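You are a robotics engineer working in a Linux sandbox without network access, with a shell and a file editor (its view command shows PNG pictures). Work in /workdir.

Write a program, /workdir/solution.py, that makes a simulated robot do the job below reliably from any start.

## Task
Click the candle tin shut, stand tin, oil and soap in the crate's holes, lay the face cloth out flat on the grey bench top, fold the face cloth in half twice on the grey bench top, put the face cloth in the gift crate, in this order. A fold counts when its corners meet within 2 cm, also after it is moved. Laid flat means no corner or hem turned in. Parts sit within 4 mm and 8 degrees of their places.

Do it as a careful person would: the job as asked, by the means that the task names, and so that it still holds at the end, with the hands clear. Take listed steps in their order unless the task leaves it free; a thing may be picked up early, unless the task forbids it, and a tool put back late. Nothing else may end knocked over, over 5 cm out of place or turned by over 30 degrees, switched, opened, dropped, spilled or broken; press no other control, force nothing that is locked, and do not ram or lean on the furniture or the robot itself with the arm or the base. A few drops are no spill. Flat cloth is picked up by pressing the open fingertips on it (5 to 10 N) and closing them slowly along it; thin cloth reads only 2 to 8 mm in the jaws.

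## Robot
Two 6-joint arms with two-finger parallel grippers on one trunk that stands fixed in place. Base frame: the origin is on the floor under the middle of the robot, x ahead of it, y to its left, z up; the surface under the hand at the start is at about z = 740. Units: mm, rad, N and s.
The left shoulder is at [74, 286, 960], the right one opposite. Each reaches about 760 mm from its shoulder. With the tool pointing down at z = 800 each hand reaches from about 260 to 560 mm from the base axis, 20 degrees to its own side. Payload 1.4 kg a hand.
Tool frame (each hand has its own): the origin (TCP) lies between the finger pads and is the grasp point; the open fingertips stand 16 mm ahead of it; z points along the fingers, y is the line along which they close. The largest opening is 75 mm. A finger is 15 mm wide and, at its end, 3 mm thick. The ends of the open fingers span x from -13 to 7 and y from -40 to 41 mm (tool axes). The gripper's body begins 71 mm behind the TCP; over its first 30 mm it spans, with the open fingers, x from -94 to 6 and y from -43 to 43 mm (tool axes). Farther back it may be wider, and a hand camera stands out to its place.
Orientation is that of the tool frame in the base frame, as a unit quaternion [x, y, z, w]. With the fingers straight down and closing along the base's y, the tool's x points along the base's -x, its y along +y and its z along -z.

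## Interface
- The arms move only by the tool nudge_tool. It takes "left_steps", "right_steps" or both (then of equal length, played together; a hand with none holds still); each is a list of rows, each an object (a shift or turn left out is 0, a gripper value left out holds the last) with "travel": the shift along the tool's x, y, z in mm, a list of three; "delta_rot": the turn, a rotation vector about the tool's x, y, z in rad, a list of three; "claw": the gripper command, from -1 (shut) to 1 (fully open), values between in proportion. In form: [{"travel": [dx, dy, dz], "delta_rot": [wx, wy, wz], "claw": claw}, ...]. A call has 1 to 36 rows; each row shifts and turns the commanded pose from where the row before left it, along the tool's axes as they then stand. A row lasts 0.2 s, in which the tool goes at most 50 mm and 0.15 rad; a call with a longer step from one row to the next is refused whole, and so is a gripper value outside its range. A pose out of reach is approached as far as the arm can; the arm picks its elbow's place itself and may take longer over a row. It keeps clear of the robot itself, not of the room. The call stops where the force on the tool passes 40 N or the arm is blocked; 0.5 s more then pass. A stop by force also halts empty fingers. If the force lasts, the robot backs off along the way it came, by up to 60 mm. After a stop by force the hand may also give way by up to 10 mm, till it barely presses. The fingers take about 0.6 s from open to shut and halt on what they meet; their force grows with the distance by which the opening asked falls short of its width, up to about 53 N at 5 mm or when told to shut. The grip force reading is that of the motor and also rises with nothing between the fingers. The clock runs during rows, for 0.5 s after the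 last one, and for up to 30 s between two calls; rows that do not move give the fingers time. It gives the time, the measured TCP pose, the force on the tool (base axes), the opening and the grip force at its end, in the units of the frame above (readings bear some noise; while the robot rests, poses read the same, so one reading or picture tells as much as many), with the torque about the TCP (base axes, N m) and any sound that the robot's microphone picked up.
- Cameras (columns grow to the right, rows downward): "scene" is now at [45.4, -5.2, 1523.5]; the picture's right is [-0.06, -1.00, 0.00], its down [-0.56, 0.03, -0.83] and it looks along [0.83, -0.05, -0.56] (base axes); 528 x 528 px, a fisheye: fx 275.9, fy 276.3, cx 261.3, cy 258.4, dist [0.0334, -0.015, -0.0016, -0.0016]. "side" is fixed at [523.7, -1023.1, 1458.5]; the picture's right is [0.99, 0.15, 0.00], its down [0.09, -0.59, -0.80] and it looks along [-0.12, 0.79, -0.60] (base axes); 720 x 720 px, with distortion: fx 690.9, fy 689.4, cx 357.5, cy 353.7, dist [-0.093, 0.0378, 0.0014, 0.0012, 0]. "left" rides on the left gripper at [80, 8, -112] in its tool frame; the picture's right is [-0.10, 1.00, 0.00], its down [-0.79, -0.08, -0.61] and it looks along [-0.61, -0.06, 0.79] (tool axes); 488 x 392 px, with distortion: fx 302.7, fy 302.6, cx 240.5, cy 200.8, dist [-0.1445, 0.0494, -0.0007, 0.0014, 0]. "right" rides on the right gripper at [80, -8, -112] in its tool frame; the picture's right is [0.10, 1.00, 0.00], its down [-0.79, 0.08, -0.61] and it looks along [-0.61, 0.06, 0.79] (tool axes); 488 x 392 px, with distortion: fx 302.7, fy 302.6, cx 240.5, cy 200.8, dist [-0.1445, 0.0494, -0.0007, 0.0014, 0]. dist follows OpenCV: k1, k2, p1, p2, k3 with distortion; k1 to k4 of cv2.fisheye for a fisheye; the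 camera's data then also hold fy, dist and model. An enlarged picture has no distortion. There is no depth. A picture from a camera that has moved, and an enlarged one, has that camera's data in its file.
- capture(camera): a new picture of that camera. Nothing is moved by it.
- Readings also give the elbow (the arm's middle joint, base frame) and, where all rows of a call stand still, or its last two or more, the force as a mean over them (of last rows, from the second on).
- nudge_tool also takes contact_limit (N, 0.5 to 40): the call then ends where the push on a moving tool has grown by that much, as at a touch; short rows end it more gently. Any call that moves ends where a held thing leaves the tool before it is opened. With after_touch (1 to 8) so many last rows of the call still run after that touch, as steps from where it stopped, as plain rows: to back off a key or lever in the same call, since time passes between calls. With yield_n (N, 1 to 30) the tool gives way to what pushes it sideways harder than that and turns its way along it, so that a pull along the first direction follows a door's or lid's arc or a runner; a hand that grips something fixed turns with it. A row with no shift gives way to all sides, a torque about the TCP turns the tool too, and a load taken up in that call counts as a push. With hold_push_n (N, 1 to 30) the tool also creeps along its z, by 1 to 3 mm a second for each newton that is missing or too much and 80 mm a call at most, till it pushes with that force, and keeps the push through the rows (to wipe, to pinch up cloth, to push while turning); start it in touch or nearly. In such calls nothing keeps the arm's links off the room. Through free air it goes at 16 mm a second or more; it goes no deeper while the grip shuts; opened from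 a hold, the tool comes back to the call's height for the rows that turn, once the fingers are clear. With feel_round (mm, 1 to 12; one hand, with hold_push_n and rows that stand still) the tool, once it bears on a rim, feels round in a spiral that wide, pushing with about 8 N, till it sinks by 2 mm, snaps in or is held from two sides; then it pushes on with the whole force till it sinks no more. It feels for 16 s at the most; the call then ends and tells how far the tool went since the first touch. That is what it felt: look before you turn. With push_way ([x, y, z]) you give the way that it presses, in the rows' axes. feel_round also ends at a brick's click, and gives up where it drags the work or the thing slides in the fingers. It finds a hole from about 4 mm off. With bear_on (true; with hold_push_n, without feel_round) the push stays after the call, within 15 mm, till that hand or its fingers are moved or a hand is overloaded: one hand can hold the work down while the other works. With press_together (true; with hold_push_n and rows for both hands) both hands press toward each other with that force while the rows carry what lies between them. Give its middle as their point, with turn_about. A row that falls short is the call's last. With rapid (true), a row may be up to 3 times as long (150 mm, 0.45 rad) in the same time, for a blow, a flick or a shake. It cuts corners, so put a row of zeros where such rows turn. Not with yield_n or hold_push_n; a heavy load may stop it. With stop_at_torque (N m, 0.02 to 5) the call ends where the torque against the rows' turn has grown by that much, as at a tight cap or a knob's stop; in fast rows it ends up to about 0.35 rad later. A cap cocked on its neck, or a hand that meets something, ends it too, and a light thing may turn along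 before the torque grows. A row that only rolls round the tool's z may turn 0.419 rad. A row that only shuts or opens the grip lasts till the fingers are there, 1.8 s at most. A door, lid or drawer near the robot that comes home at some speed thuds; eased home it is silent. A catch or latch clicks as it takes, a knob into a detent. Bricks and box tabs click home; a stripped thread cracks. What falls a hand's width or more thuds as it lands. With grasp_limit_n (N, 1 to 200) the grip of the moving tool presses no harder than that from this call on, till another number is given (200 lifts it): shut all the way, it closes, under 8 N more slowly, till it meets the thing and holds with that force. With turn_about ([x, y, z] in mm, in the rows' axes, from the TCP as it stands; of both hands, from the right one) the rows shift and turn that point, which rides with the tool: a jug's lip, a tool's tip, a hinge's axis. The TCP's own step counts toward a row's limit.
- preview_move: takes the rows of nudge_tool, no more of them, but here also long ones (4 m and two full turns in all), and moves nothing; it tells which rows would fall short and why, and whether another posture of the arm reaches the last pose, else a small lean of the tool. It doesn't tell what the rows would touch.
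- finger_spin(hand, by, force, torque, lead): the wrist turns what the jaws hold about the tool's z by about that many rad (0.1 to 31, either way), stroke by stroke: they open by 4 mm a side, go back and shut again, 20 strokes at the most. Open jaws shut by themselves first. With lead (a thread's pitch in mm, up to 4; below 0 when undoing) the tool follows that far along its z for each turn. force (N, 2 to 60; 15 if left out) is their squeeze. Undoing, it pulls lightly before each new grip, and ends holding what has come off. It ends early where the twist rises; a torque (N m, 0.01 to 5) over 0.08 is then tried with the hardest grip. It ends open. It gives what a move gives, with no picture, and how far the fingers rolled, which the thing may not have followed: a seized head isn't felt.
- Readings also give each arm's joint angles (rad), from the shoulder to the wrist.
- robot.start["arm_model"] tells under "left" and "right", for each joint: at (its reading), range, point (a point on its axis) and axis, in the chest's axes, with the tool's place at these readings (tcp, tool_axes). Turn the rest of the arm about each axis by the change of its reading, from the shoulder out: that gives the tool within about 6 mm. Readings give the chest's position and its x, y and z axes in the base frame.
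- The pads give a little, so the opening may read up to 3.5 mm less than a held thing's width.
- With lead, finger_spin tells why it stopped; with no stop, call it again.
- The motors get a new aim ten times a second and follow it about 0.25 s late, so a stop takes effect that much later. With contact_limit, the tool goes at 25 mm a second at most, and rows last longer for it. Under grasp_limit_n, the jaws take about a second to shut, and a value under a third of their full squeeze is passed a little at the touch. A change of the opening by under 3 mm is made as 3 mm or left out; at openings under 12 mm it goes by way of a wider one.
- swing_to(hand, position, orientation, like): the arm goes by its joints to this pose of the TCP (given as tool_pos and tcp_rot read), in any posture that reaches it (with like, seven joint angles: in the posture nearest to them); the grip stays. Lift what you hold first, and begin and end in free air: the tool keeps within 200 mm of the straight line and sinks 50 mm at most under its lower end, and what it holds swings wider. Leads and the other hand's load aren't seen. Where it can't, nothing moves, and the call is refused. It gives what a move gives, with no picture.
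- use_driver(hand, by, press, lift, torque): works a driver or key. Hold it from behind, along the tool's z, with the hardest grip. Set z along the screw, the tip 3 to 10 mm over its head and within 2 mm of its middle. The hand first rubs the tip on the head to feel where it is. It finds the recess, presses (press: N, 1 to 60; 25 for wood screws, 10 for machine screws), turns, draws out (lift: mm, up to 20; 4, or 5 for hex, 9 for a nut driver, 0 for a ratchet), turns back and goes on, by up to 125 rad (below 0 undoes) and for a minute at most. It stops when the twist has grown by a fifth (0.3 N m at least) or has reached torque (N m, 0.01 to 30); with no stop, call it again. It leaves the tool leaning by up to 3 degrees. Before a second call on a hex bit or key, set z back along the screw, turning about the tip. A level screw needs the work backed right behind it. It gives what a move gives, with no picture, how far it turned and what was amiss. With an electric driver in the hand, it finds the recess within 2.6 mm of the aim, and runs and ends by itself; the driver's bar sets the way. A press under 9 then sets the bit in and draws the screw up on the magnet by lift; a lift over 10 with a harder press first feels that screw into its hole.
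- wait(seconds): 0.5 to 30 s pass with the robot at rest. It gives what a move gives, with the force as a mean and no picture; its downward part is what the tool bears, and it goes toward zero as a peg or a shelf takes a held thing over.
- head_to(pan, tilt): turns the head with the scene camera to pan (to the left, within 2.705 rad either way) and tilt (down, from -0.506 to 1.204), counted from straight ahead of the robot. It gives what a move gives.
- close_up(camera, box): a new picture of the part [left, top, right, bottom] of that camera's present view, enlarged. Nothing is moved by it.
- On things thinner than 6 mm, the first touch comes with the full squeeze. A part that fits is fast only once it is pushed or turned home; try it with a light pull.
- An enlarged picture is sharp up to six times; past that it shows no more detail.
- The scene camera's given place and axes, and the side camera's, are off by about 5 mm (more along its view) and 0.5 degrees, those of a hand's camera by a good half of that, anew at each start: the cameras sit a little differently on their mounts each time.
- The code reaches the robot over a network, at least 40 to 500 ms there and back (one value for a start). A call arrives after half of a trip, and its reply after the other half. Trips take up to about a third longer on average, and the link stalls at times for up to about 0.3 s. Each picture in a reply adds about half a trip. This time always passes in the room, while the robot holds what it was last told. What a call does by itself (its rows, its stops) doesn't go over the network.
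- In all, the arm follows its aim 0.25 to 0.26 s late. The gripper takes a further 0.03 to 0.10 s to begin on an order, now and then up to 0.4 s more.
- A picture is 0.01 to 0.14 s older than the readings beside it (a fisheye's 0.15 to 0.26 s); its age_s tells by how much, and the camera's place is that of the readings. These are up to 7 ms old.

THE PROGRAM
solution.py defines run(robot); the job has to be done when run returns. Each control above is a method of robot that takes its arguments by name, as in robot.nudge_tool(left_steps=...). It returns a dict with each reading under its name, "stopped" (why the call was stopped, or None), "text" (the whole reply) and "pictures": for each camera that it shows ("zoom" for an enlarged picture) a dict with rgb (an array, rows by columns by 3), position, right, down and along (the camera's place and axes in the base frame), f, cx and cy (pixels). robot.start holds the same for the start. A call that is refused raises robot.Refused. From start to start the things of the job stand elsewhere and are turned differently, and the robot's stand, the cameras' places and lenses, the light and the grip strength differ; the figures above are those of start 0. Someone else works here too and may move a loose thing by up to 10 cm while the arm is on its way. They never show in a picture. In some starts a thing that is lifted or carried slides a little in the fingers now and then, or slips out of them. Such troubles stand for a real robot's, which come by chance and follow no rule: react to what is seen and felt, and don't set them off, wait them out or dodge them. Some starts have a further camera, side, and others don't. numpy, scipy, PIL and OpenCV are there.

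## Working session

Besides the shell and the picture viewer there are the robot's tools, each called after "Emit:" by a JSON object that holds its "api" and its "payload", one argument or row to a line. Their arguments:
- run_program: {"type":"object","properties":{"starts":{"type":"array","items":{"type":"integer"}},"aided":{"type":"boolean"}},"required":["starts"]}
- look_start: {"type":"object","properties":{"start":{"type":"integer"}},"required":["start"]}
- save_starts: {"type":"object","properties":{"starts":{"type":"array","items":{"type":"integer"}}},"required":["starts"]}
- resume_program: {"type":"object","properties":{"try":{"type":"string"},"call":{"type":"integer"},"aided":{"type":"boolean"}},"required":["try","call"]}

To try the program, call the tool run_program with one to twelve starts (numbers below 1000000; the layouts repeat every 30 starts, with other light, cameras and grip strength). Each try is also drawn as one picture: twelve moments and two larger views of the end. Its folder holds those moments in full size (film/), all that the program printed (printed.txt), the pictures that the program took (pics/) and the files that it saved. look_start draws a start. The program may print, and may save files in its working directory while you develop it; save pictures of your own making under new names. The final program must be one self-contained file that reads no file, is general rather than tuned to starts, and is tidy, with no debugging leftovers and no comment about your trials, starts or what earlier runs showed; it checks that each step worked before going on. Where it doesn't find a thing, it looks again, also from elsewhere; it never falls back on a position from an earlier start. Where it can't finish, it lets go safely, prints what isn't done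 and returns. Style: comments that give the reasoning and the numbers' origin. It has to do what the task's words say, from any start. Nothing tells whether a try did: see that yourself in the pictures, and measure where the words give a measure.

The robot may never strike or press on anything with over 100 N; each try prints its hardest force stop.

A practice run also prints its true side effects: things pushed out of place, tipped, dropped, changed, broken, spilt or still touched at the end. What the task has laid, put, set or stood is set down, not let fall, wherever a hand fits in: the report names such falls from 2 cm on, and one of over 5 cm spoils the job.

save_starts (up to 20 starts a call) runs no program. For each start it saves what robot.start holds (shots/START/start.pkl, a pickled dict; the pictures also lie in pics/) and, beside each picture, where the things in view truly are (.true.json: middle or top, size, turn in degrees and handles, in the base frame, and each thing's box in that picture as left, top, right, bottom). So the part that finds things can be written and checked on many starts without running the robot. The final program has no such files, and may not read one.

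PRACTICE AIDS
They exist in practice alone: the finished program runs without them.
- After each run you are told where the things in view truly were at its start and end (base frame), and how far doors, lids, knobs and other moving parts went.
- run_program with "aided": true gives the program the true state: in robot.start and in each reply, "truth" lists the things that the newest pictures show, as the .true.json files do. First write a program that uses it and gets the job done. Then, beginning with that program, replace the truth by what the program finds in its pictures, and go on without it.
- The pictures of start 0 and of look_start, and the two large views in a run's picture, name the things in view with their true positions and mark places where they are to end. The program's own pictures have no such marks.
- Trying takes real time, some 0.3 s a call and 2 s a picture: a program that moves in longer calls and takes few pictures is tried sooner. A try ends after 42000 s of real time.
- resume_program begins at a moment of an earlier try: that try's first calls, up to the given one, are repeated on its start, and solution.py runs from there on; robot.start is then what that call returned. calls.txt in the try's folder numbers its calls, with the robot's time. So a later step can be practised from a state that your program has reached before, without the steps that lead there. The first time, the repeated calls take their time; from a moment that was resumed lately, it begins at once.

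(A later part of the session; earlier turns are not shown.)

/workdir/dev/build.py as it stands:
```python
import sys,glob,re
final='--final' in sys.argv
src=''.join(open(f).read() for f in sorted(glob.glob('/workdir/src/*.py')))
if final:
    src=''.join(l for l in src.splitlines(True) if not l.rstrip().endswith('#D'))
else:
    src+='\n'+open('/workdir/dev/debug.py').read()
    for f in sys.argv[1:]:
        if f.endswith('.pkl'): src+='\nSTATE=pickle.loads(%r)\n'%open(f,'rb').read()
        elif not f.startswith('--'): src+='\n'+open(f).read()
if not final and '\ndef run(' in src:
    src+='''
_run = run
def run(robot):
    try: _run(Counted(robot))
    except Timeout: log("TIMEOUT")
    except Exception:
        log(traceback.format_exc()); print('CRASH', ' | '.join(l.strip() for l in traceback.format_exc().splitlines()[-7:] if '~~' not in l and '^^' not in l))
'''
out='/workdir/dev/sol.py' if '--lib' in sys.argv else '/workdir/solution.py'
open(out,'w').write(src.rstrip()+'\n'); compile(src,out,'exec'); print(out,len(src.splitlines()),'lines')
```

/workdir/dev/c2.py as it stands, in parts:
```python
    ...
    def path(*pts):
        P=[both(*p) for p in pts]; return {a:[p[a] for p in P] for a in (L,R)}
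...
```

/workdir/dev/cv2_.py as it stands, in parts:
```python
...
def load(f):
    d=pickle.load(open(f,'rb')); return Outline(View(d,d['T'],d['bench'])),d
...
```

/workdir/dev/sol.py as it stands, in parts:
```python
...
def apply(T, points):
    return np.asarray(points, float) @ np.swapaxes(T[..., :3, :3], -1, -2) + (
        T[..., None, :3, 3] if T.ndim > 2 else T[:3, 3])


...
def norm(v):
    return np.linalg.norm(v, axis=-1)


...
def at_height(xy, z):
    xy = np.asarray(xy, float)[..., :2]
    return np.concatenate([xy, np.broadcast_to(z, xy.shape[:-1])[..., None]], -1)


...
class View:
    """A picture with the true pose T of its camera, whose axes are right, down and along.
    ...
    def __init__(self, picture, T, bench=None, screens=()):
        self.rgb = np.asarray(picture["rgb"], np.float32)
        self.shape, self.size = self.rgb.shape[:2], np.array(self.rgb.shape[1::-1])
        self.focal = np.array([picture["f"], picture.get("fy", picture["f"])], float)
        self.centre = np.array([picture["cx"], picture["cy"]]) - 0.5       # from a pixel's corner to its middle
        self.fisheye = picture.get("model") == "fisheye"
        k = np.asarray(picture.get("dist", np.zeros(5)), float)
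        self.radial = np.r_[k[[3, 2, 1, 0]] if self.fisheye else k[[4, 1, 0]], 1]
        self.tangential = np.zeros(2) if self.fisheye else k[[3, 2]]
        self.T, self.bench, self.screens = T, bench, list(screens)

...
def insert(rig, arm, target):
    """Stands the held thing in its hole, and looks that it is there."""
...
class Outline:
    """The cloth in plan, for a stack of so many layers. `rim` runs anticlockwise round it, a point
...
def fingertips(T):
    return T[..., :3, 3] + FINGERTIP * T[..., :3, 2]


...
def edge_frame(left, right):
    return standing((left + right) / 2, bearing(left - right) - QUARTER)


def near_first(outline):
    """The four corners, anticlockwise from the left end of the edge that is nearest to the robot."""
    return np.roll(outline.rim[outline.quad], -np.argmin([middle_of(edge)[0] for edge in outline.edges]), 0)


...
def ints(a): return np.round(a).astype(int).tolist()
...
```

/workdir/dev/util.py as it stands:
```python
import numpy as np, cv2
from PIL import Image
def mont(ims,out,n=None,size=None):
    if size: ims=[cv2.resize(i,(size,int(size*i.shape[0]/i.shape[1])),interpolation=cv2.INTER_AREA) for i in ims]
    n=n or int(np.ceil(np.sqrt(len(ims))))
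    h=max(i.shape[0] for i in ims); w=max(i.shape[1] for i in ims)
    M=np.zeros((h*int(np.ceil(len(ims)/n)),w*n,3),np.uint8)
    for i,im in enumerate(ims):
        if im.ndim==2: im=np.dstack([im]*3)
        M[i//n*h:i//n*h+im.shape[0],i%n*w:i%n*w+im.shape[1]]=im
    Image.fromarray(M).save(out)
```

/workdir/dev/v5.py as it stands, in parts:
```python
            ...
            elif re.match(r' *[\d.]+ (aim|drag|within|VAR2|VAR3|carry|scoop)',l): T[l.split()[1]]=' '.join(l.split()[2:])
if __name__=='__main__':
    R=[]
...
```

```bash
cd /workdir && python3 - <<'E'
import sys,glob; sys.path.insert(0,'dev')
from util import *
import pickle
F=[]
for s,n in ((4,35),(4,40),(4,43),(22,None),(40,None),(26,None)):
    if n: F.append(f'runs/026_start{s}/dbg/{n:03d}_cloth.pkl')
    else:
        A=sorted(glob.glob(f'runs/026_start{s}/dbg/*.pkl'))
        for i,a in enumerate(A):
            if 'f2_head_laid' in a: k=i
        F+= [[x for x in A[:k] if 'cloth' in x][-1], [x for x in A[k:] if 'cloth' in x][0]]
print(F)
mont([pickle.load(open(f,'rb'))['rgb'] for f in F],'dev/m1.png',3,520)
E
```

```text
['runs/026_start4/dbg/035_cloth.pkl', 'runs/026_start4/dbg/040_cloth.pkl', 'runs/026_start4/dbg/043_cloth.pkl', 'runs/026_start22/dbg/037_cloth.pkl', 'runs/026_start22/dbg/042_cloth.pkl', 'runs/026_start40/dbg/024_cloth.pkl', 'runs/026_start40/dbg/029_cloth.pkl', 'runs/026_start26/dbg/035_cloth.pkl', 'runs/026_start26/dbg/040_cloth.pkl']
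```

View /workdir/dev/m1.png

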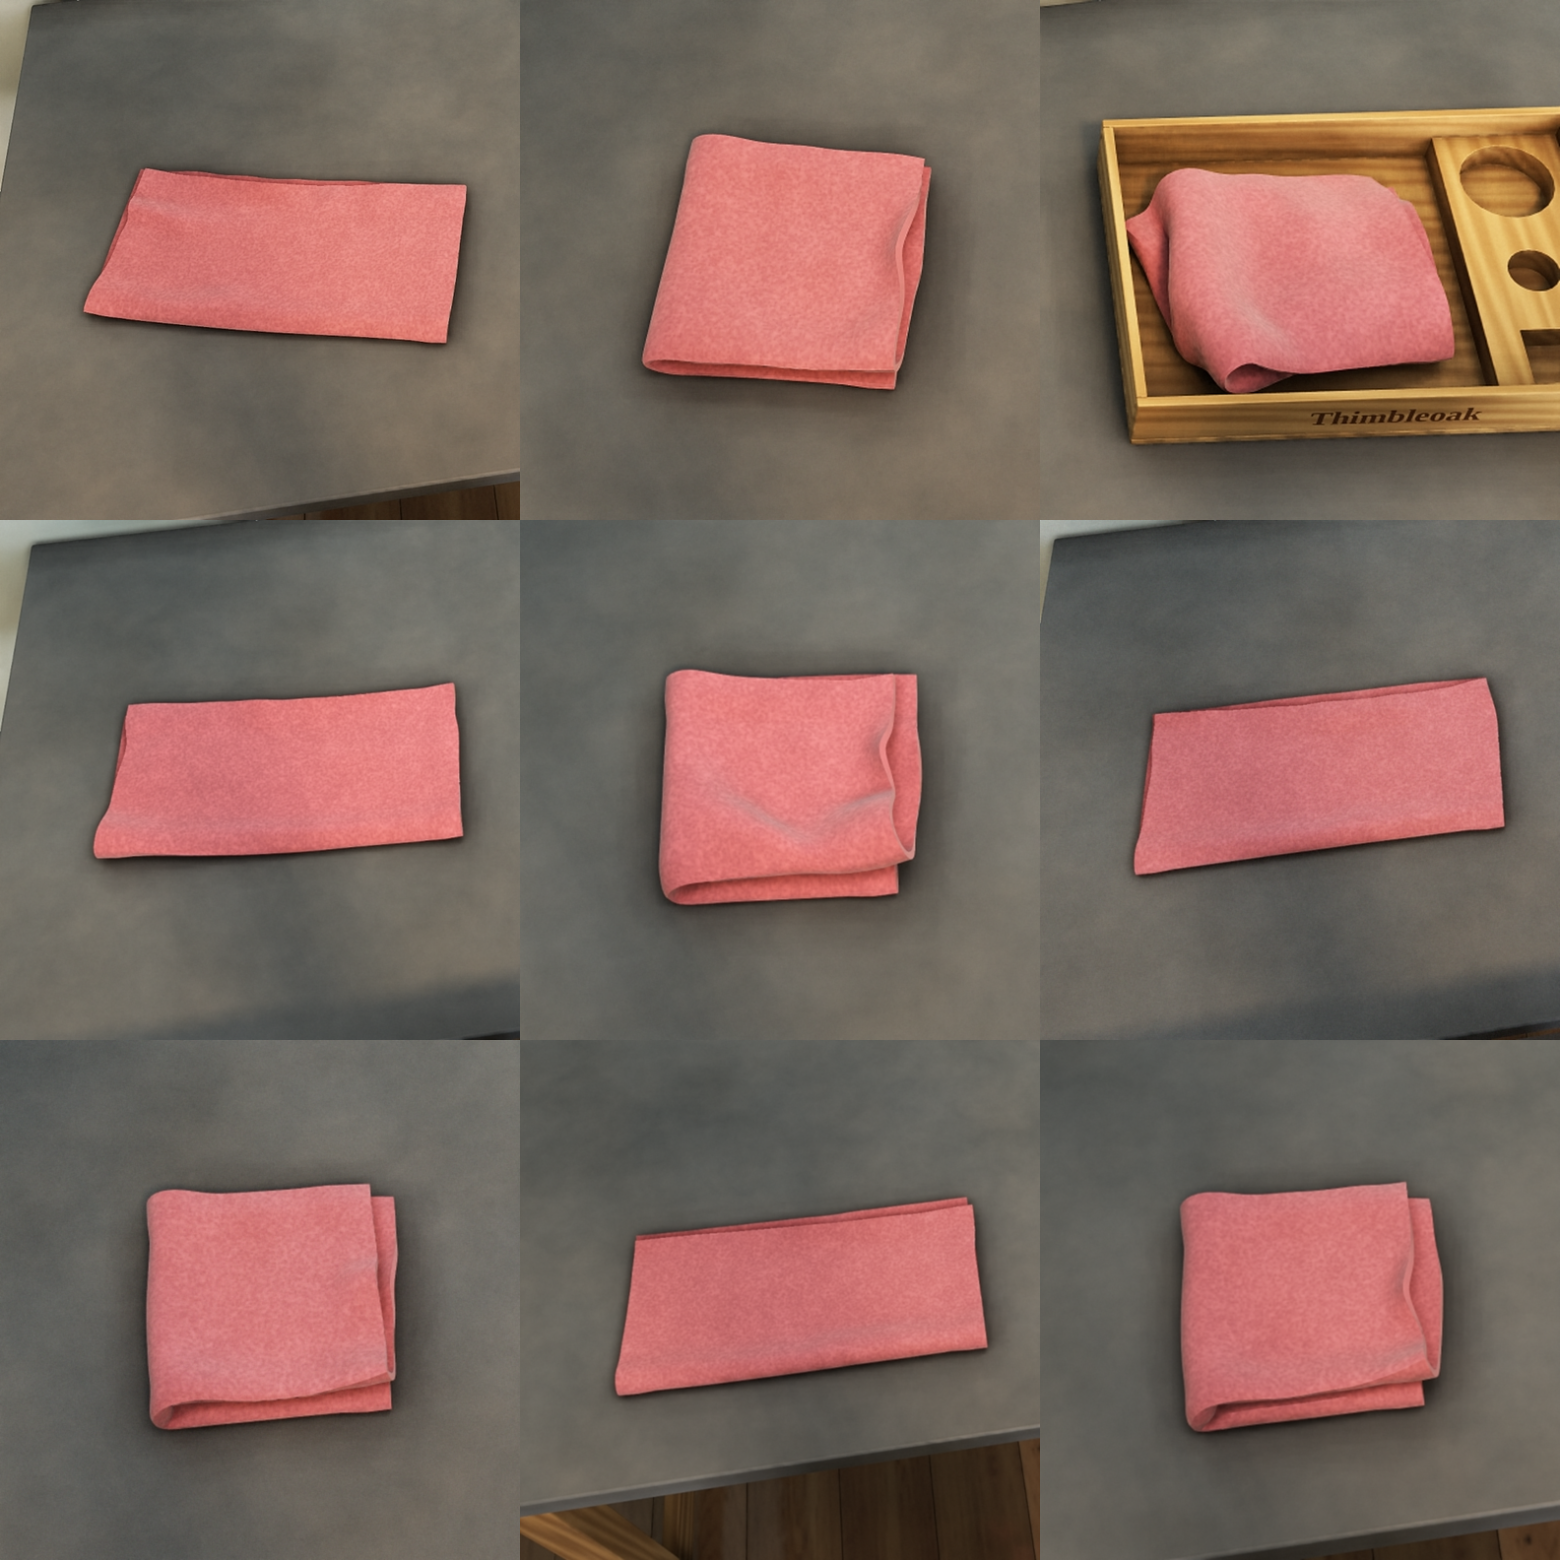

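```bash
cd /workdir && python3 dev/build.py --lib >/dev/null; cat > dev/y1.py <<'E'
import sys,glob,pickle; sys.path.insert(0,'/workdir/dev')
from sol import *
def load(f):
    d=pickle.load(open(f,'rb'))
    if 'focal' in d:
        v=View.__new__(View); v.rgb=d['rgb'].astype(np.float32); v.shape=v.rgb.shape[:2]; v.size=np.array(v.rgb.shape[1::-1]); v.focal=d['focal']; v.centre=d['centre']; v.fisheye=False; v.radial=d['radial']; v.tangential=d['tangential']; v.T=d['T']; v.bench=d['bench']; v.screens=[]
    else: v=View(d,d['T'],d['bench'])
    return d,v
if __name__=='__main__':
  for r in sorted(glob.glob('/workdir/runs/026_start*')):
    A=sorted(glob.glob(r+'/dbg/*.pkl'))
    for i,a in enumerate(A):
        if 'f1_hand' in a and 'f1_hand' in A[i+1]:
            d0,v0=load(A[i-1]); dl,_=load(a); dr,_=load(A[i+1]); d1,v1=load(A[i+2])
            o=Outline(v0); cs=near_first(o); idx=[int(np.argmin(norm(d0['C'][:,:2]-q))) for q in cs]
            F=edge_frame(cs[3],cs[2]); L=lambda p:apply(inv(F),p)
            look=L(dl['C'][idx]); end=L(d1['C'][idx]); seen=L(at_height([dl['corner'],dr['corner']],740))
            o1=Outline(v1,2); q=L(at_height(near_first(o1),740)); rim=L(at_height(o1.rim,740))
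            W=[end[k,0]-rim[abs(rim[:,1]-end[k,1]+25*np.sign(end[k,1]))<10,0].min() for k in (3,2)]
            e=[end[0,0]-end[3,0],end[1,0]-end[2,0]]
            tips=L(np.array([fingertips(T) for T in dl['arms']]))
            print(r[-7:],'see err',ints(seen[:,:2]-look[[3,2],:2]),'bottom moved',ints((end-look)[[3,2],:2]),'hand at look',ints(tips[:,0]-look[[3,2],0]),'W',ints(W),'e',ints(e),'e+2W',ints(np.array(e)+2*np.array(W)))
E
python3 dev/y1.py
```

```text
start10 see err [[-7, 4], [-4, 2]] bottom moved [[5, 5], [18, 12]] hand at look [-60, -64] W [154, 154] e [-8, -22] e+2W [299, 285]
start14 see err [[-13, 1], [-7, 0]] bottom moved [[19, -1], [19, -1]] hand at look [-72, -69] W [153, 151] e [-17, -21] e+2W [289, 281]
start17 see err [[-8, 2], [-8, 0]] bottom moved [[2, 2], [15, 2]] hand at look [-50, -60] W [140, 151] e [9, -7] e+2W [289, 296]
start20 see err [[-2, 7], [1, 4]] bottom moved [[8, -2], [5, 2]] hand at look [-59, -52] W [147, 144] e [-11, -12] e+2W [283, 276]
start20 see err [[-1, 4], [0, 5]] bottom moved [[24, 1], [17, 4]] hand at look [-62, -68] W [149, 158] e [-22, -34] e+2W [277, 282]
start21 see err [[0, -1], [1, 6]] bottom moved [[0, 1], [18, 7]] hand at look [-65, -57] W [144, 146] e [-7, -18] e+2W [280, 274]
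start22 see err [[-8, 3], [-3, 2]] bottom moved [[1, 2], [13, 8]] hand at look [-67, -58] W [142, 147] e [3, -7] e+2W [287, 286]
start22 see err [[-8, 0], [-3, 4]] bottom moved [[0, 0], [9, 3]] hand at look [-47, -51] W [136, 148] e [7, 0] e+2W [279, 296]
start26 see err [[3, 2], [-15, -13]] bottom moved [[12, 2], [2, 0]] hand at look [-48, -64] W [135, 148] e [5, -24] e+2W [276, 272]
start26 see err [[2, 4], [2, 4]] bottom moved [[5, -1], [12, 5]] hand at look [-54, -52] W [145, 148] e [-9, -14] e+2W [280, 282]
start37 see err [[1, 5], [-1, 5]] bottom moved [[22, -22], [1, -18]] hand at look [-60, -64] W [151, 147] e [-20, -19] e+2W [283, 274]
_start4 see err [[0, 5], [0, 4]] bottom moved [[16, -4], [10, -3]] hand at look [-56, -52] W [144, 143] e [-16, 0] e+2W [272, 285]
_start4 see err [[-1, 6], [-2, 3]] bottom moved [[22, -1], [13, 4]] hand at look [-62, -54] W [144, 147] e [-5, -4] e+2W [283, 290]
start40 see err [[-5, 6], [-6, 2]] bottom moved [[0, 0], [7, 3]] hand at look [-52, -55] W [150, 149] e [-3, -5] e+2W [297, 293]
_start7 see err [[-3, 4], [-2, 3]] bottom moved [[23, -3], [17, 0]] hand at look [-64, -62] W [151, 146] e [-27, -16] e+2W [276, 276]
```

```bash
cd /workdir && python3 - <<'E'
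import sys,glob; sys.path.insert(0,'dev')
from util import *
import pickle
F=[]
for s,k in ((17,0),(22,0),(22,1),(20,0),(21,0),(26,1)):
    A=sorted(glob.glob(f'runs/026_start{s}/dbg/*f1_hand.pkl')); F+=A[2*k:2*k+2]
print(F)
mont([pickle.load(open(f,'rb'))['rgb'][20:300,70:420] for f in F],'dev/m1.png',4,390)
E
```

```text
['runs/026_start17/dbg/019_f1_hand.pkl', 'runs/026_start17/dbg/020_f1_hand.pkl', 'runs/026_start22/dbg/019_f1_hand.pkl', 'runs/026_start22/dbg/020_f1_hand.pkl', 'runs/026_start22/dbg/035_f1_hand.pkl', 'runs/026_start22/dbg/036_f1_hand.pkl', 'runs/026_start20/dbg/019_f1_hand.pkl', 'runs/026_start20/dbg/020_f1_hand.pkl', 'runs/026_start21/dbg/019_f1_hand.pkl', 'runs/026_start21/dbg/020_f1_hand.pkl', 'runs/026_start26/dbg/033_f1_hand.pkl', 'runs/026_start26/dbg/034_f1_hand.pkl']
```

View /workdir/dev/m1.png

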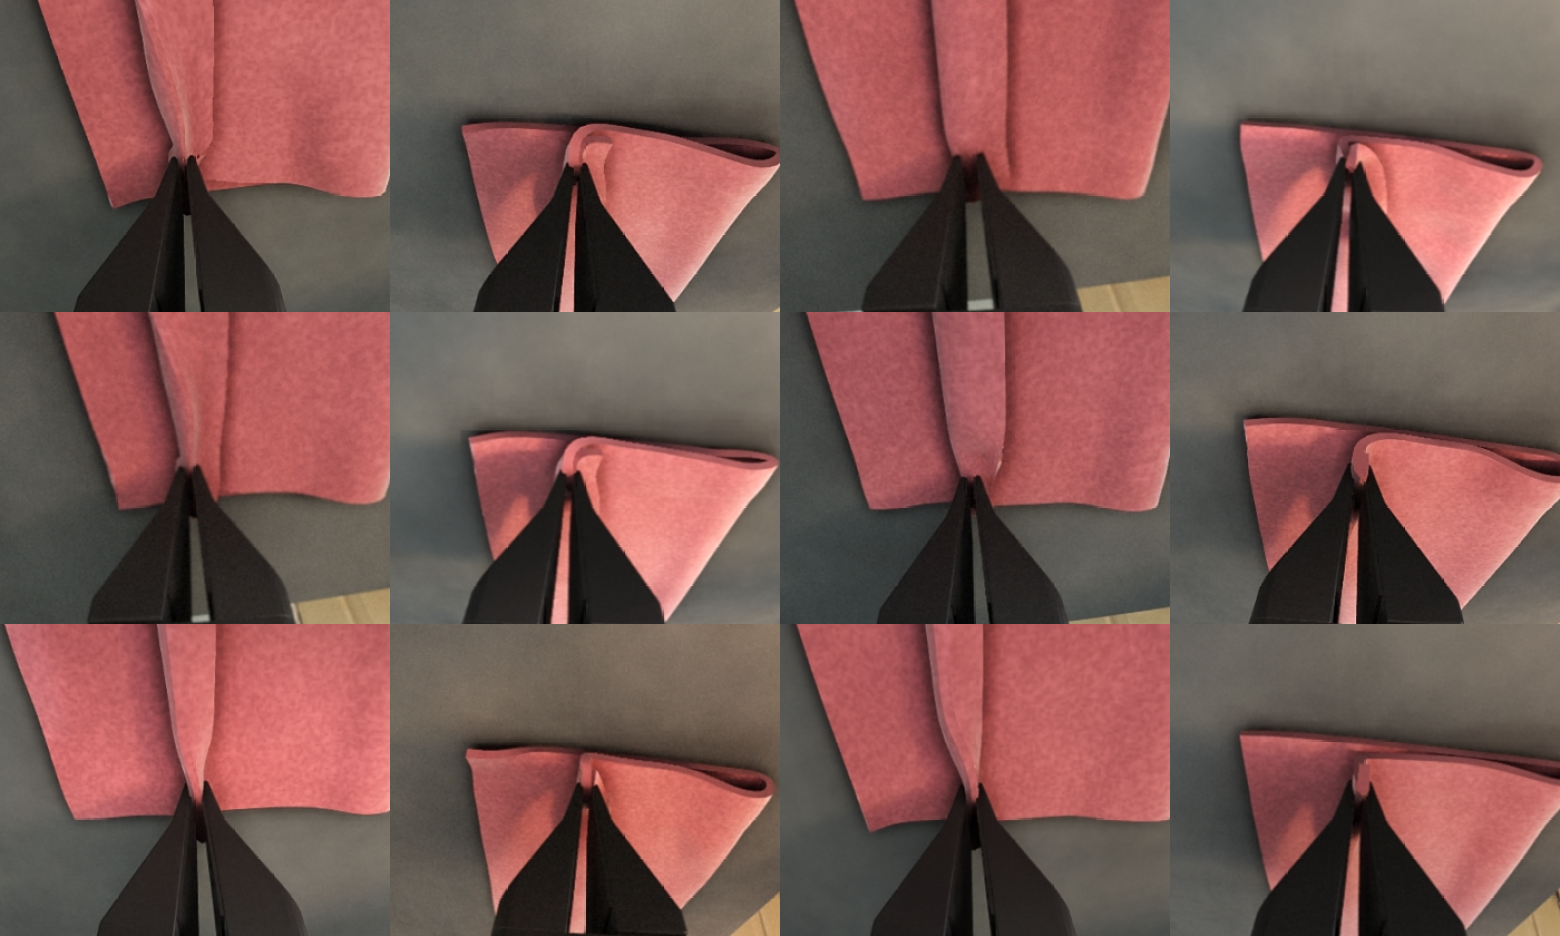

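```bash
cd /workdir && for f in runs/021_start*/log.txt; do echo $f; grep -B9 "RES1" $f | grep -E "carry|pinch |RES1|laid|pinched" | cut -c1-210; done; grep -H -E "T f1 (laid|after)" runs/024_start*/log.txt | cut -c10-200
```

```text
runs/021_start10/log.txt
 149.3 laid [3.8, 4.3] [[292, 149, 3], [298, -149, 3], [583, -107, 10], [583, 136, 3]]
 159.6 carry [('left', [-90.0, 0.0]), ('right', [-90.0, 0.0])] [441.3   1.8 740. ] [1.1 0. ] -> [416.5 -78.9 740. ] [60.7  0. ] 0.52 rows 31
 172.6 pinch 0 38.00 left [437.2 136.7 757.5] [-88.8  -0.5  -0.4] off [-1.7  1.2  1.5] w 3.80 [ 0.7 -1.3  8.5]
 172.6 pinch 0 38.00 right [ 445.4 -127.8  758.3] [-88.9  -1.1  -0. ] off [1.7 4.6 2.3] w 3.50 [-2.  -0.5  8.8]
 172.6 pinched [3.8, 3.5] [[308, 150, 3], [320, -147, 3], [569, -148, 3], [576, 150, 6]]
 181.5 laid [3.8, 3.2] [[347, 111, 3], [602, -43, 4], [608, -58, 5], [363, 109, 13]]
 190.3 RES1 over 0.60 [[6, -15, 10], [-9, -14, 2]]
runs/021_start14/log.txt
 300.1 laid [3.4, 3.7] [[282, -110, 3], [566, -99, 9], [579, 158, 2], [286, 188, 3]]
 311.8 carry [('left', [-90.0, 0.0]), ('right', [-90.0, 0.0])] [428.5  40.  740. ] [0.5 0. ] -> [396.5 -50.9 740. ] [62.7  0. ] 0.41 rows 32
 324.3 pinch 0 38.00 left [428.1 173.3 754.4] [-89.6  -1.    0.1] off [ 0.7  1.1 -1.6] w 4.00 [-1.4 -0.9 10.8]
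 324.3 pinch 0 38.00 right [429.  -88.6 757.9] [-89.6  -1.   -0.5] off [-0.7  4.3  1.9] w 3.70 [-2.1  0.1  9. ]
 324.3 pinched [4.0, 3.7] [[304, -108, 3], [546, -101, 3], [556, 194, 4], [307, 188, 3]]
 333.6 laid [3.7, 3.7] [[594, -11, 5], [583, -14, 11], [322, 125, 10], [330, 126, 4]]
 343.1 RES1 over 0.20 [[-4, 7, 6], [-8, 9, 6]]
runs/021_start16/log.txt
runs/021_start17/log.txt
 146.7 laid [3.6, 3.5] [[589, 177, 12], [328, 162, 13], [347, -133, 4], [615, -103, 3]]
 157.6 carry [('left', [-90.0, 0.0]), ('right', [-90.0, 0.0])] [476.1  27.2 740. ] [4.3 0. ] -> [410.6 -78.7 740. ] [67.1  0. ] 0.43 rows 32
 169.8 pinch 0 38.00 left [465.6 160.5 755.4] [-85.9  -1.   -0.1] off [-0.7  2.3 -0.6] w 4.00 [-1.2 -0.4  9.5]
 169.8 pinch 0 38.00 right [487.3 -99.  757.8] [-86.  -1.  -0.] off [1.2 5.2 1.8] w 3.90 [ 1.3 -0.2 10.4]
 169.8 pinched [4.0, 3.9] [[602, 186, 3], [343, 164, 12], [364, -130, 4], [625, -110, 3]]
 179.0 laid [3.9, 3.8] [[332, 98, 6], [330, 93, 3], [604, -25, 3], [607, -17, 6]]
 192.5 RES1 over 0.20 [[6, 0, 3], [8, 1, 3]]
 392.8 laid [3.5, 3.4] [[311, 175, 3], [268, -121, 4], [564, -128, 2], [595, 123, 11]]
 402.9 carry [('left', [90.0, 0.0]), ('right', [90.0, 0.0])] [436.7   5.2 740. ] [-6.6  0. ] -> [408.4  93.3 740. ] [-68.3   0. ] 0.44 rows 31
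 421.3 pinch 0 38.00 left [457.3 130.5 755.9] [83.7 -1.9 -0.5] off [ 5.5 -7.4 -0.1] w 3.80 [-1.   1.8  9. ]
 421.3 pinch 0 38.00 right [ 422.2 -127.   758.9] [83.7 -1.5 -0.2] off [ 0.7 -0.5  2.9] w 4.90 [-1.6  1.1  8.7]
 421.3 pinched [3.8, 4.9] [[344, 169, 3], [298, -126, 4], [546, -164, 4], [589, 131, 3]]
 430.2 laid [3.6, 4.8] [[607, 44, 6], [334, -76, 3], [332, -77, 10], [607, 39, 13]]
 444.6 RES1 over 0.20 [[5, -1, 7], [1, -2, 7]]
runs/021_start20/log.txt
 169.4 laid [4.2, 3.9] [[266, 244, 3], [273, -35, 3], [546, -40, 3], [534, 258, 3]]
 182.1 carry [('left', [90.0, 0.0]), ('right', [90.0, 0.0])] [399.4 107.6 740. ] [1.6 0. ] -> [418.4  84.1 740. ] [-68.4   0. ] 0.44 rows 33
 199.5 pinch 0 38.00 left [398.9 237.4 756.9] [91.7 -0.8 -0.2] off [ 3.3 -3.3  0.9] w 7.80 [-0.5  1.2  9.7]
 199.5 pinch 0 38.00 right [403.5 -27.3 759.4] [91.9 -0.8 -0. ] off [ 0.3 -2.3  3.4] w 3.90 [-0.4  1.1  9. ]
 199.5 pinched [7.8, 3.9] [[260, 252, 3], [272, -47, 6], [515, -47, 5], [524, 249, 3]]
 210.5 laid [3.6, 3.6] [[615, 23, 3], [338, -87, 3], [326, -85, 9], [603, 26, 9]]
 219.8 RES1 over 0.40 [[-6, -10, 6], [-6, -10, 6]]
runs/021_start22/log.txt
 202.8 carry [('left', [90.0, 0.0]), ('right', [90.0, 0.0])] [450.8  39.2 740. ] [-8.1  0. ] -> [415.8  73.6 740. ] [-65.6   0. ] 0.45 rows 31
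 215.2 pinch 0 38.00 left [474.5 167.3 753.5] [82.3 -1.3 -1. ] off [ 5.2 -4.2 -2.5] w 4.00 [ 0.9  0.  10.7]
 215.2 pinch 0 38.00 right [431.4 -93.1 757.6] [82.2 -0.5 -0.2] off [-0.6 -0.6  1.6] w 3.80 [-1.3  0.1  7.3]
 215.2 pinched [4.0, 3.8] [[358, 205, 3], [601, 164, 3], [560, -130, 3], [300, -86, 5]]
 224.6 laid [3.6, 3.6] [[610, 33, 3], [611, 26, 6], [347, -112, 7], [345, -103, 3]]
 233.4 RES1 over 0.40 [[8, -2, 3], [9, -2, 4]]
 437.4 laid [2.0, 3.6] [[584, -132, 17], [297, -152, 3], [311, 147, 3], [588, 125, 10]]
 449.4 carry [('left', [90.0, 0.0]), ('right', [90.0, 0.0])] [448.4  -6.6 740. ] [-1.8  0. ] -> [411.3  93.8 740. ] [-55.1   0. ] 0.56 rows 30
 461.9 pinch 0 38.00 left [453.3 123.8 754. ] [88.5 -0.9 -0.3] off [ 0.8 -2.3 -2. ] w 4.00 [0.  0.5 9.8]
 461.9 pinch 0 38.00 right [ 442.6 -139.9  756.9] [88.6 -1.   0.1] off [-1.7 -1.2  0.9] w 3.80 [-3.4  0.3  8.7]
 461.9 pinched [4.0, 3.8] [[576, -158, 3], [313, -153, 3], [324, 146, 3], [575, 138, 3]]
 470.5 laid [3.6, 3.6] [[382, -98, 10], [375, -95, 3], [615, 79, 3], [612, 89, 8]]
 479.5 RES1 over 0.60 [[-9, 4, 5], [7, 3, 6]]
 560.5 laid [2.4, 3.2] [[548, -146, 3], [258, -108, 3], [341, 177, 3], [610, 95, 13]]
 571.6 carry [('left', [90.0, 0.0]), ('right', [90.0, 0.0])] [444.9  -4.5 740. ] [-16.1   0. ] -> [427.5  55.9 740. ] [-75.   0.] 0.44 rows 31
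 583.9 pinch 0 38.00 left [485.  120.2 753.4] [74.3 -1.  -0.4] off [ 3.4 -3.1 -2.5] w 4.20 [-0.4 -0.4  9.1]
 583.9 pinch 0 38.00 right [ 406.2 -132.5  757.6] [74.1 -0.6  0.1] off [-2.  -0.5  1.6] w 3.60 [-0.4  2.2  8.1]
 583.9 pinched [4.2, 3.6] [[531, -184, 3], [276, -108, 3], [371, 174, 3], [608, 102, 7]]
 593.1 laid [4.0, 3.6] [[332, -111, 9], [327, -106, 3], [612, -25, 7], [613, -19, 13]]
 602.2 RES1 over 0.40 [[-6, 3, 6], [6, 4, 6]]
runs/021_start34/log.txt
 208.9 carry [('left', [90.0, 0.0]), ('right', [90.0, 0.0])] [410.2  45.7 740. ] [2.3 0. ] -> [412.   46.9 740. ] [-78.5   0. ] 0.34 rows 34
 222.1 pinch 0 38.00 left [405.9 176.8 757.2] [92.5 -0.9  0.1] off [ 1.2 -3.4  1.2] w 4.00 [0.1 0.1 9.8]
 222.1 pinch 0 38.00 right [413.6 -89.5 759.9] [92.6 -1.1  0.3] off [-2.1 -1.3  3.9] w 3.80 [-2.6 -0.3  9. ]
 222.1 pinched [4.0, 3.8] [[272, 183, 3], [287, -115, 5], [528, -108, 3], [524, 188, 3]]
 232.7 laid [3.4, 3.8] [[588, -49, 3], [296, -107, 3], [290, -106, 8], [581, -43, 9]]
 241.3 RES1 over 0.40 [[-7, -5, 6], [-1, -6, 5]]
runs/021_start37/log.txt
 347.6 carry [('left', [90.0, 0.0]), ('right', [90.0, 0.0])] [444.8 144.3 740. ] [-4.2  0. ] -> [413.6  98.8 740. ] [-72.   0.] 0.43 rows 34
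 361.9 pinch 0 38.00 left [454.  274.  757.2] [85.8 -1.1 -0.2] off [-0.5 -3.8  1.2] w 3.60 [-1.3  1.4  8.7]
 361.9 pinch 0 38.00 right [435.8   7.5 759.4] [85.9 -0.7 -0.4] off [ 0.7 -3.9  3.4] w 3.90 [ 2.6  3.1 11.3]
 361.9 pinched [3.6, 3.9] [[327, 299, 3], [309, 1, 6], [567, -16, 3], [588, 281, 3]]
 372.2 laid [3.6, 3.6] [[602, 24, 3], [318, -65, 3], [318, -71, 7], [603, 16, 6]]
 381.3 RES1 over 0.40 [[8, -1, 3], [7, -2, 4]]
runs/021_start4/log.txt
 177.1 laid [4.6, 3.5] [[636, -112, 6], [594, 163, 3], [315, 123, 3], [371, -167, 3]]
 189.2 carry [('left', [-90.0, 0.0]), ('right', [-90.0, 0.0])] [489.2   5.4 740. ] [11.  0.] -> [409.  -38.8 740. ] [67.1  0. ] 0.43 rows 31
 200.8 pinch 0 38.00 left [462.6 137.2 757.3] [-79.1  -0.9  -0.1] off [-1.3  1.5  1.3] w 4.00 [-1.9  1.5  6.9]
 200.8 pinch 0 38.00 right [ 512.8 -122.7  759.6] [-79.   -1.1  -0.3] off [-1.8  2.7  3.6] w 4.00 [ 1.3 -1.5 10.6]
 200.8 pinched [4.0, 4.0] [[647, -114, 3], [587, 178, 3], [331, 127, 3], [386, -163, 3]]
 210.1 laid [4.0, 3.8] [[596, 23, 8], [322, 137, 7], [313, 132, 3], [591, 26, 3]]
 219.4 RES1 over 0.40 [[8, -6, 4], [0, -4, 5]]
 426.1 laid [3.8, 2.7] [[316, -151, 3], [305, 148, 5], [589, 132, 8], [600, -110, 4]]
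 437.6 carry [('left', [90.0, 0.0]), ('right', [90.0, 0.0])] [463.   11.9 740. ] [2.7 0. ] -> [412.4  41.2 740. ] [-70.   0.] 0.41 rows 33
 456.0 pinch 0 38.00 left [458.3 138.2 757.2] [92.4 -1.1 -0.1] off [ 1.5 -5.4  1.2] w 5.40 [-1.7  1.5  8.5]
 456.0 pinch 0 38.00 right [ 469.1 -121.2  760.3] [93.3 -1.1 -0.5] off [ 0.  -2.   4.3] w 4.60 [0.3 1.8 9.3]
 456.0 pinched [5.4, 4.6] [[342, -152, 3], [326, 146, 5], [580, 169, 3], [588, -128, 3]]
 465.9 laid [4.6, 4.6] [[316, -130, 3], [597, -31, 3], [604, -19, 8], [325, -119, 10]]
 481.1 RES1 over 0.20 [[-8, 10, 5], [-8, 12, 7]]
runs/021_start40/log.txt
runs/021_start6/log.txt
 202.6 laid [3.6, 3.6] [[306, 176, 3], [346, -121, 3], [613, -70, 6], [580, 197, 3]]
 213.8 carry [('right', [-90.0, 0.0]), ('left', [-90.0, 0.0])] [470.9  49.3 740. ] [-171.9    0. ] -> [425.5 -16.3 740. ] [124.8   0. ] 0.97 rows 32
 226.2 pinch 0 38.00 right [491.3 -81.8 757.7] [98.2 -0.8 -0.1] off [1.6 0.9 1.7] w 3.60 [ 0.7  2.8 10.5]
 226.2 pinch 0 38.00 left [453.5 179.7 756.7] [98.2 -0.9  0.1] off [ 1.5 -2.   0.7] w 3.60 [-1.6  1.5  9.5]
 226.2 pinched [3.6, 3.6] [[323, 177, 3], [367, -118, 3], [625, -78, 3], [583, 215, 3]]
 235.9 laid [3.6, 3.6] [[470, 180, 3], [231, 4, 3], [241, -7, 3], [480, 166, 3]]
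 244.8 RES1 over 0.60 [[14, 2, 0], [14, 0, 0]]
runs/021_start7/log.txt
 159.0 carry [('left', [90.0, 0.0]), ('right', [90.0, 0.0])] [420.1 140.3 740. ] [-9.9  0. ] -> [416.6  95.5 740. ] [-72.4   0. ] 0.43 rows 34
 175.9 pinch 0 38.00 left [444.2 269.9 757.2] [80.5 -0.8 -0. ] off [ 1.4 -1.1  1.2] w 8.50 [-1.2  0.5  9.2]
 175.9 pinch 0 38.00 right [396.4   9.9 760.4] [80.6 -0.5  0.1] off [-1.1 -0.2  4.4] w 4.00 [-3.2 -1.1  7.8]
 175.9 pinched [8.5, 4.0] [[313, 308, 3], [267, 15, 4], [508, -35, 3], [571, 256, 3]]
 187.5 laid [3.5, 3.9] [[596, 46, 3], [313, -43, 3], [310, -68, 10], [593, 22, 13]]
 197.2 RES1 over 0.40 [[24, -9, 8], [23, -10, 7]]
start10/log.txt: 181.2   T f1 laid [3.8, 3.5] [[-51, 137, 22], [-51, -150, 16], [-8, -150, 5], [-7, 146, 4]] [[-51, 124, 20], [-55, -137, 20]]
start10/log.txt: 191.4   T f1 after [35.9, 36.5] [[-2, 135, 15], [-12, -150, 15], [-10, -152, 5], [-8, 146, 3]] [[-409, 521, 246], [-529, -477, 242]]
start14/log.txt: 246.4   T f1 laid [3.4, 3.4] [[-44, 136, 24], [-60, -141, 14], [-19, -154, 3], [-13, 145, 3]] [[-53, 127, 19], [-51, -139, 19]]
start14/log.txt: 258.0   T f1 after [35.6, 36.0] [[5, 140, 5], [-3, -154, 11], [-20, -154, 3], [-13, 144, 3]] [[-544, 415, 246], [-433, -584, 242]]
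start17/log.txt: 166.0   T f1 laid [4.3, 3.6] [[-47, 137, 21], [-53, -151, 13], [-5, -150, 7], [-6, 146, 5]] [[-54, 123, 16], [-51, -139, 19]]
start17/log.txt: 175.7   T f1 after [35.8, 35.5] [[-11, 139, 14], [-5, -152, 14], [-6, -151, 5], [-6, 146, 5]] [[-399, 517, 242], [-530, -476, 245]]
start22/log.txt: 192.6   T f1 laid [2.6, 2.8] [[-49, 140, 24], [-62, -148, 14], [-11, -153, 3], [-10, 145, 3]] [[-52, 125, 18], [-53, -141, 20]]
start22/log.txt: 203.4   T f1 after [36.2, 35.8] [[-11, 136, 19], [-11, -155, 19], [-11, -153, 3], [-10, 146, 3]] [[-559, 411, 243], [-429, -583, 244]]
start26/log.txt: 241.8   T f1 laid [4.2, 4.0] [[-53, 136, 17], [-57, -155, 18], [-9, -148, 3], [-14, 148, 6]] [[-52, 125, 16], [-56, -141, 18]]
start26/log.txt: 251.3   T f1 after [35.6, 35.8] [[-3, 136, 13], [-22, -156, 13], [-9, -148, 3], [-15, 149, 4]] [[-552, 499, 247], [-557, -506, 244]]
start37/log.txt: 141.7   T f1 laid [3.6, 3.6] [[-52, 142, 17], [-62, -147, 14], [-21, -153, 3], [-14, 142, 7]] [[-52, 128, 17], [-52, -138, 21]]
start37/log.txt: 151.7   T f1 after [36.4, 36.4] [[-10, 141, 13], [-9, -155, 13], [-22, -154, 3], [-16, 142, 5]] [[-534, 282, 244], [-330, -700, 246]]
start4/log.txt: 161.6   T f1 laid [3.7, 3.8] [[-52, 139, 21], [-64, -153, 12], [-2, -148, 3], [-15, 147, 9]] [[-52, 126, 18], [-53, -138, 19]]
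start4/log.txt: 173.1   T f1 after [35.7, 36.2] [[-6, 140, 13], [-2, -152, 8], [-2, -147, 3], [-15, 148, 4]] [[-548, 448, 243], [-457, -555, 242]]
start40/log.txt: 233.1   T f1 laid [4.0, 3.6] [[-50, 134, 18], [-47, -151, 18], [-8, -150, 3], [-10, 147, 8]] [[-53, 121, 16], [-52, -138, 19]]
start40/log.txt: 243.2   T f1 after [36.0, 36.0] [[-13, 135, 16], [-13, -149, 14], [-9, -150, 3], [-10, 147, 8]] [[-423, 515, 245], [-503, -486, 244]]
start7/log.txt: 298.1   T f1 laid [3.6, 3.9] [[-60, 128, 13], [-51, -154, 17], [-4, -143, 3], [-22, 154, 3]] [[-51, 120, 19], [-52, -141, 19]]
start7/log.txt: 310.4   T f1 after [35.6, 35.8] [[-3, 135, 13], [-16, -154, 17], [-5, -143, 3], [-23, 154, 3]] [[-509, 505, 243], [-510, -499, 241]]
```

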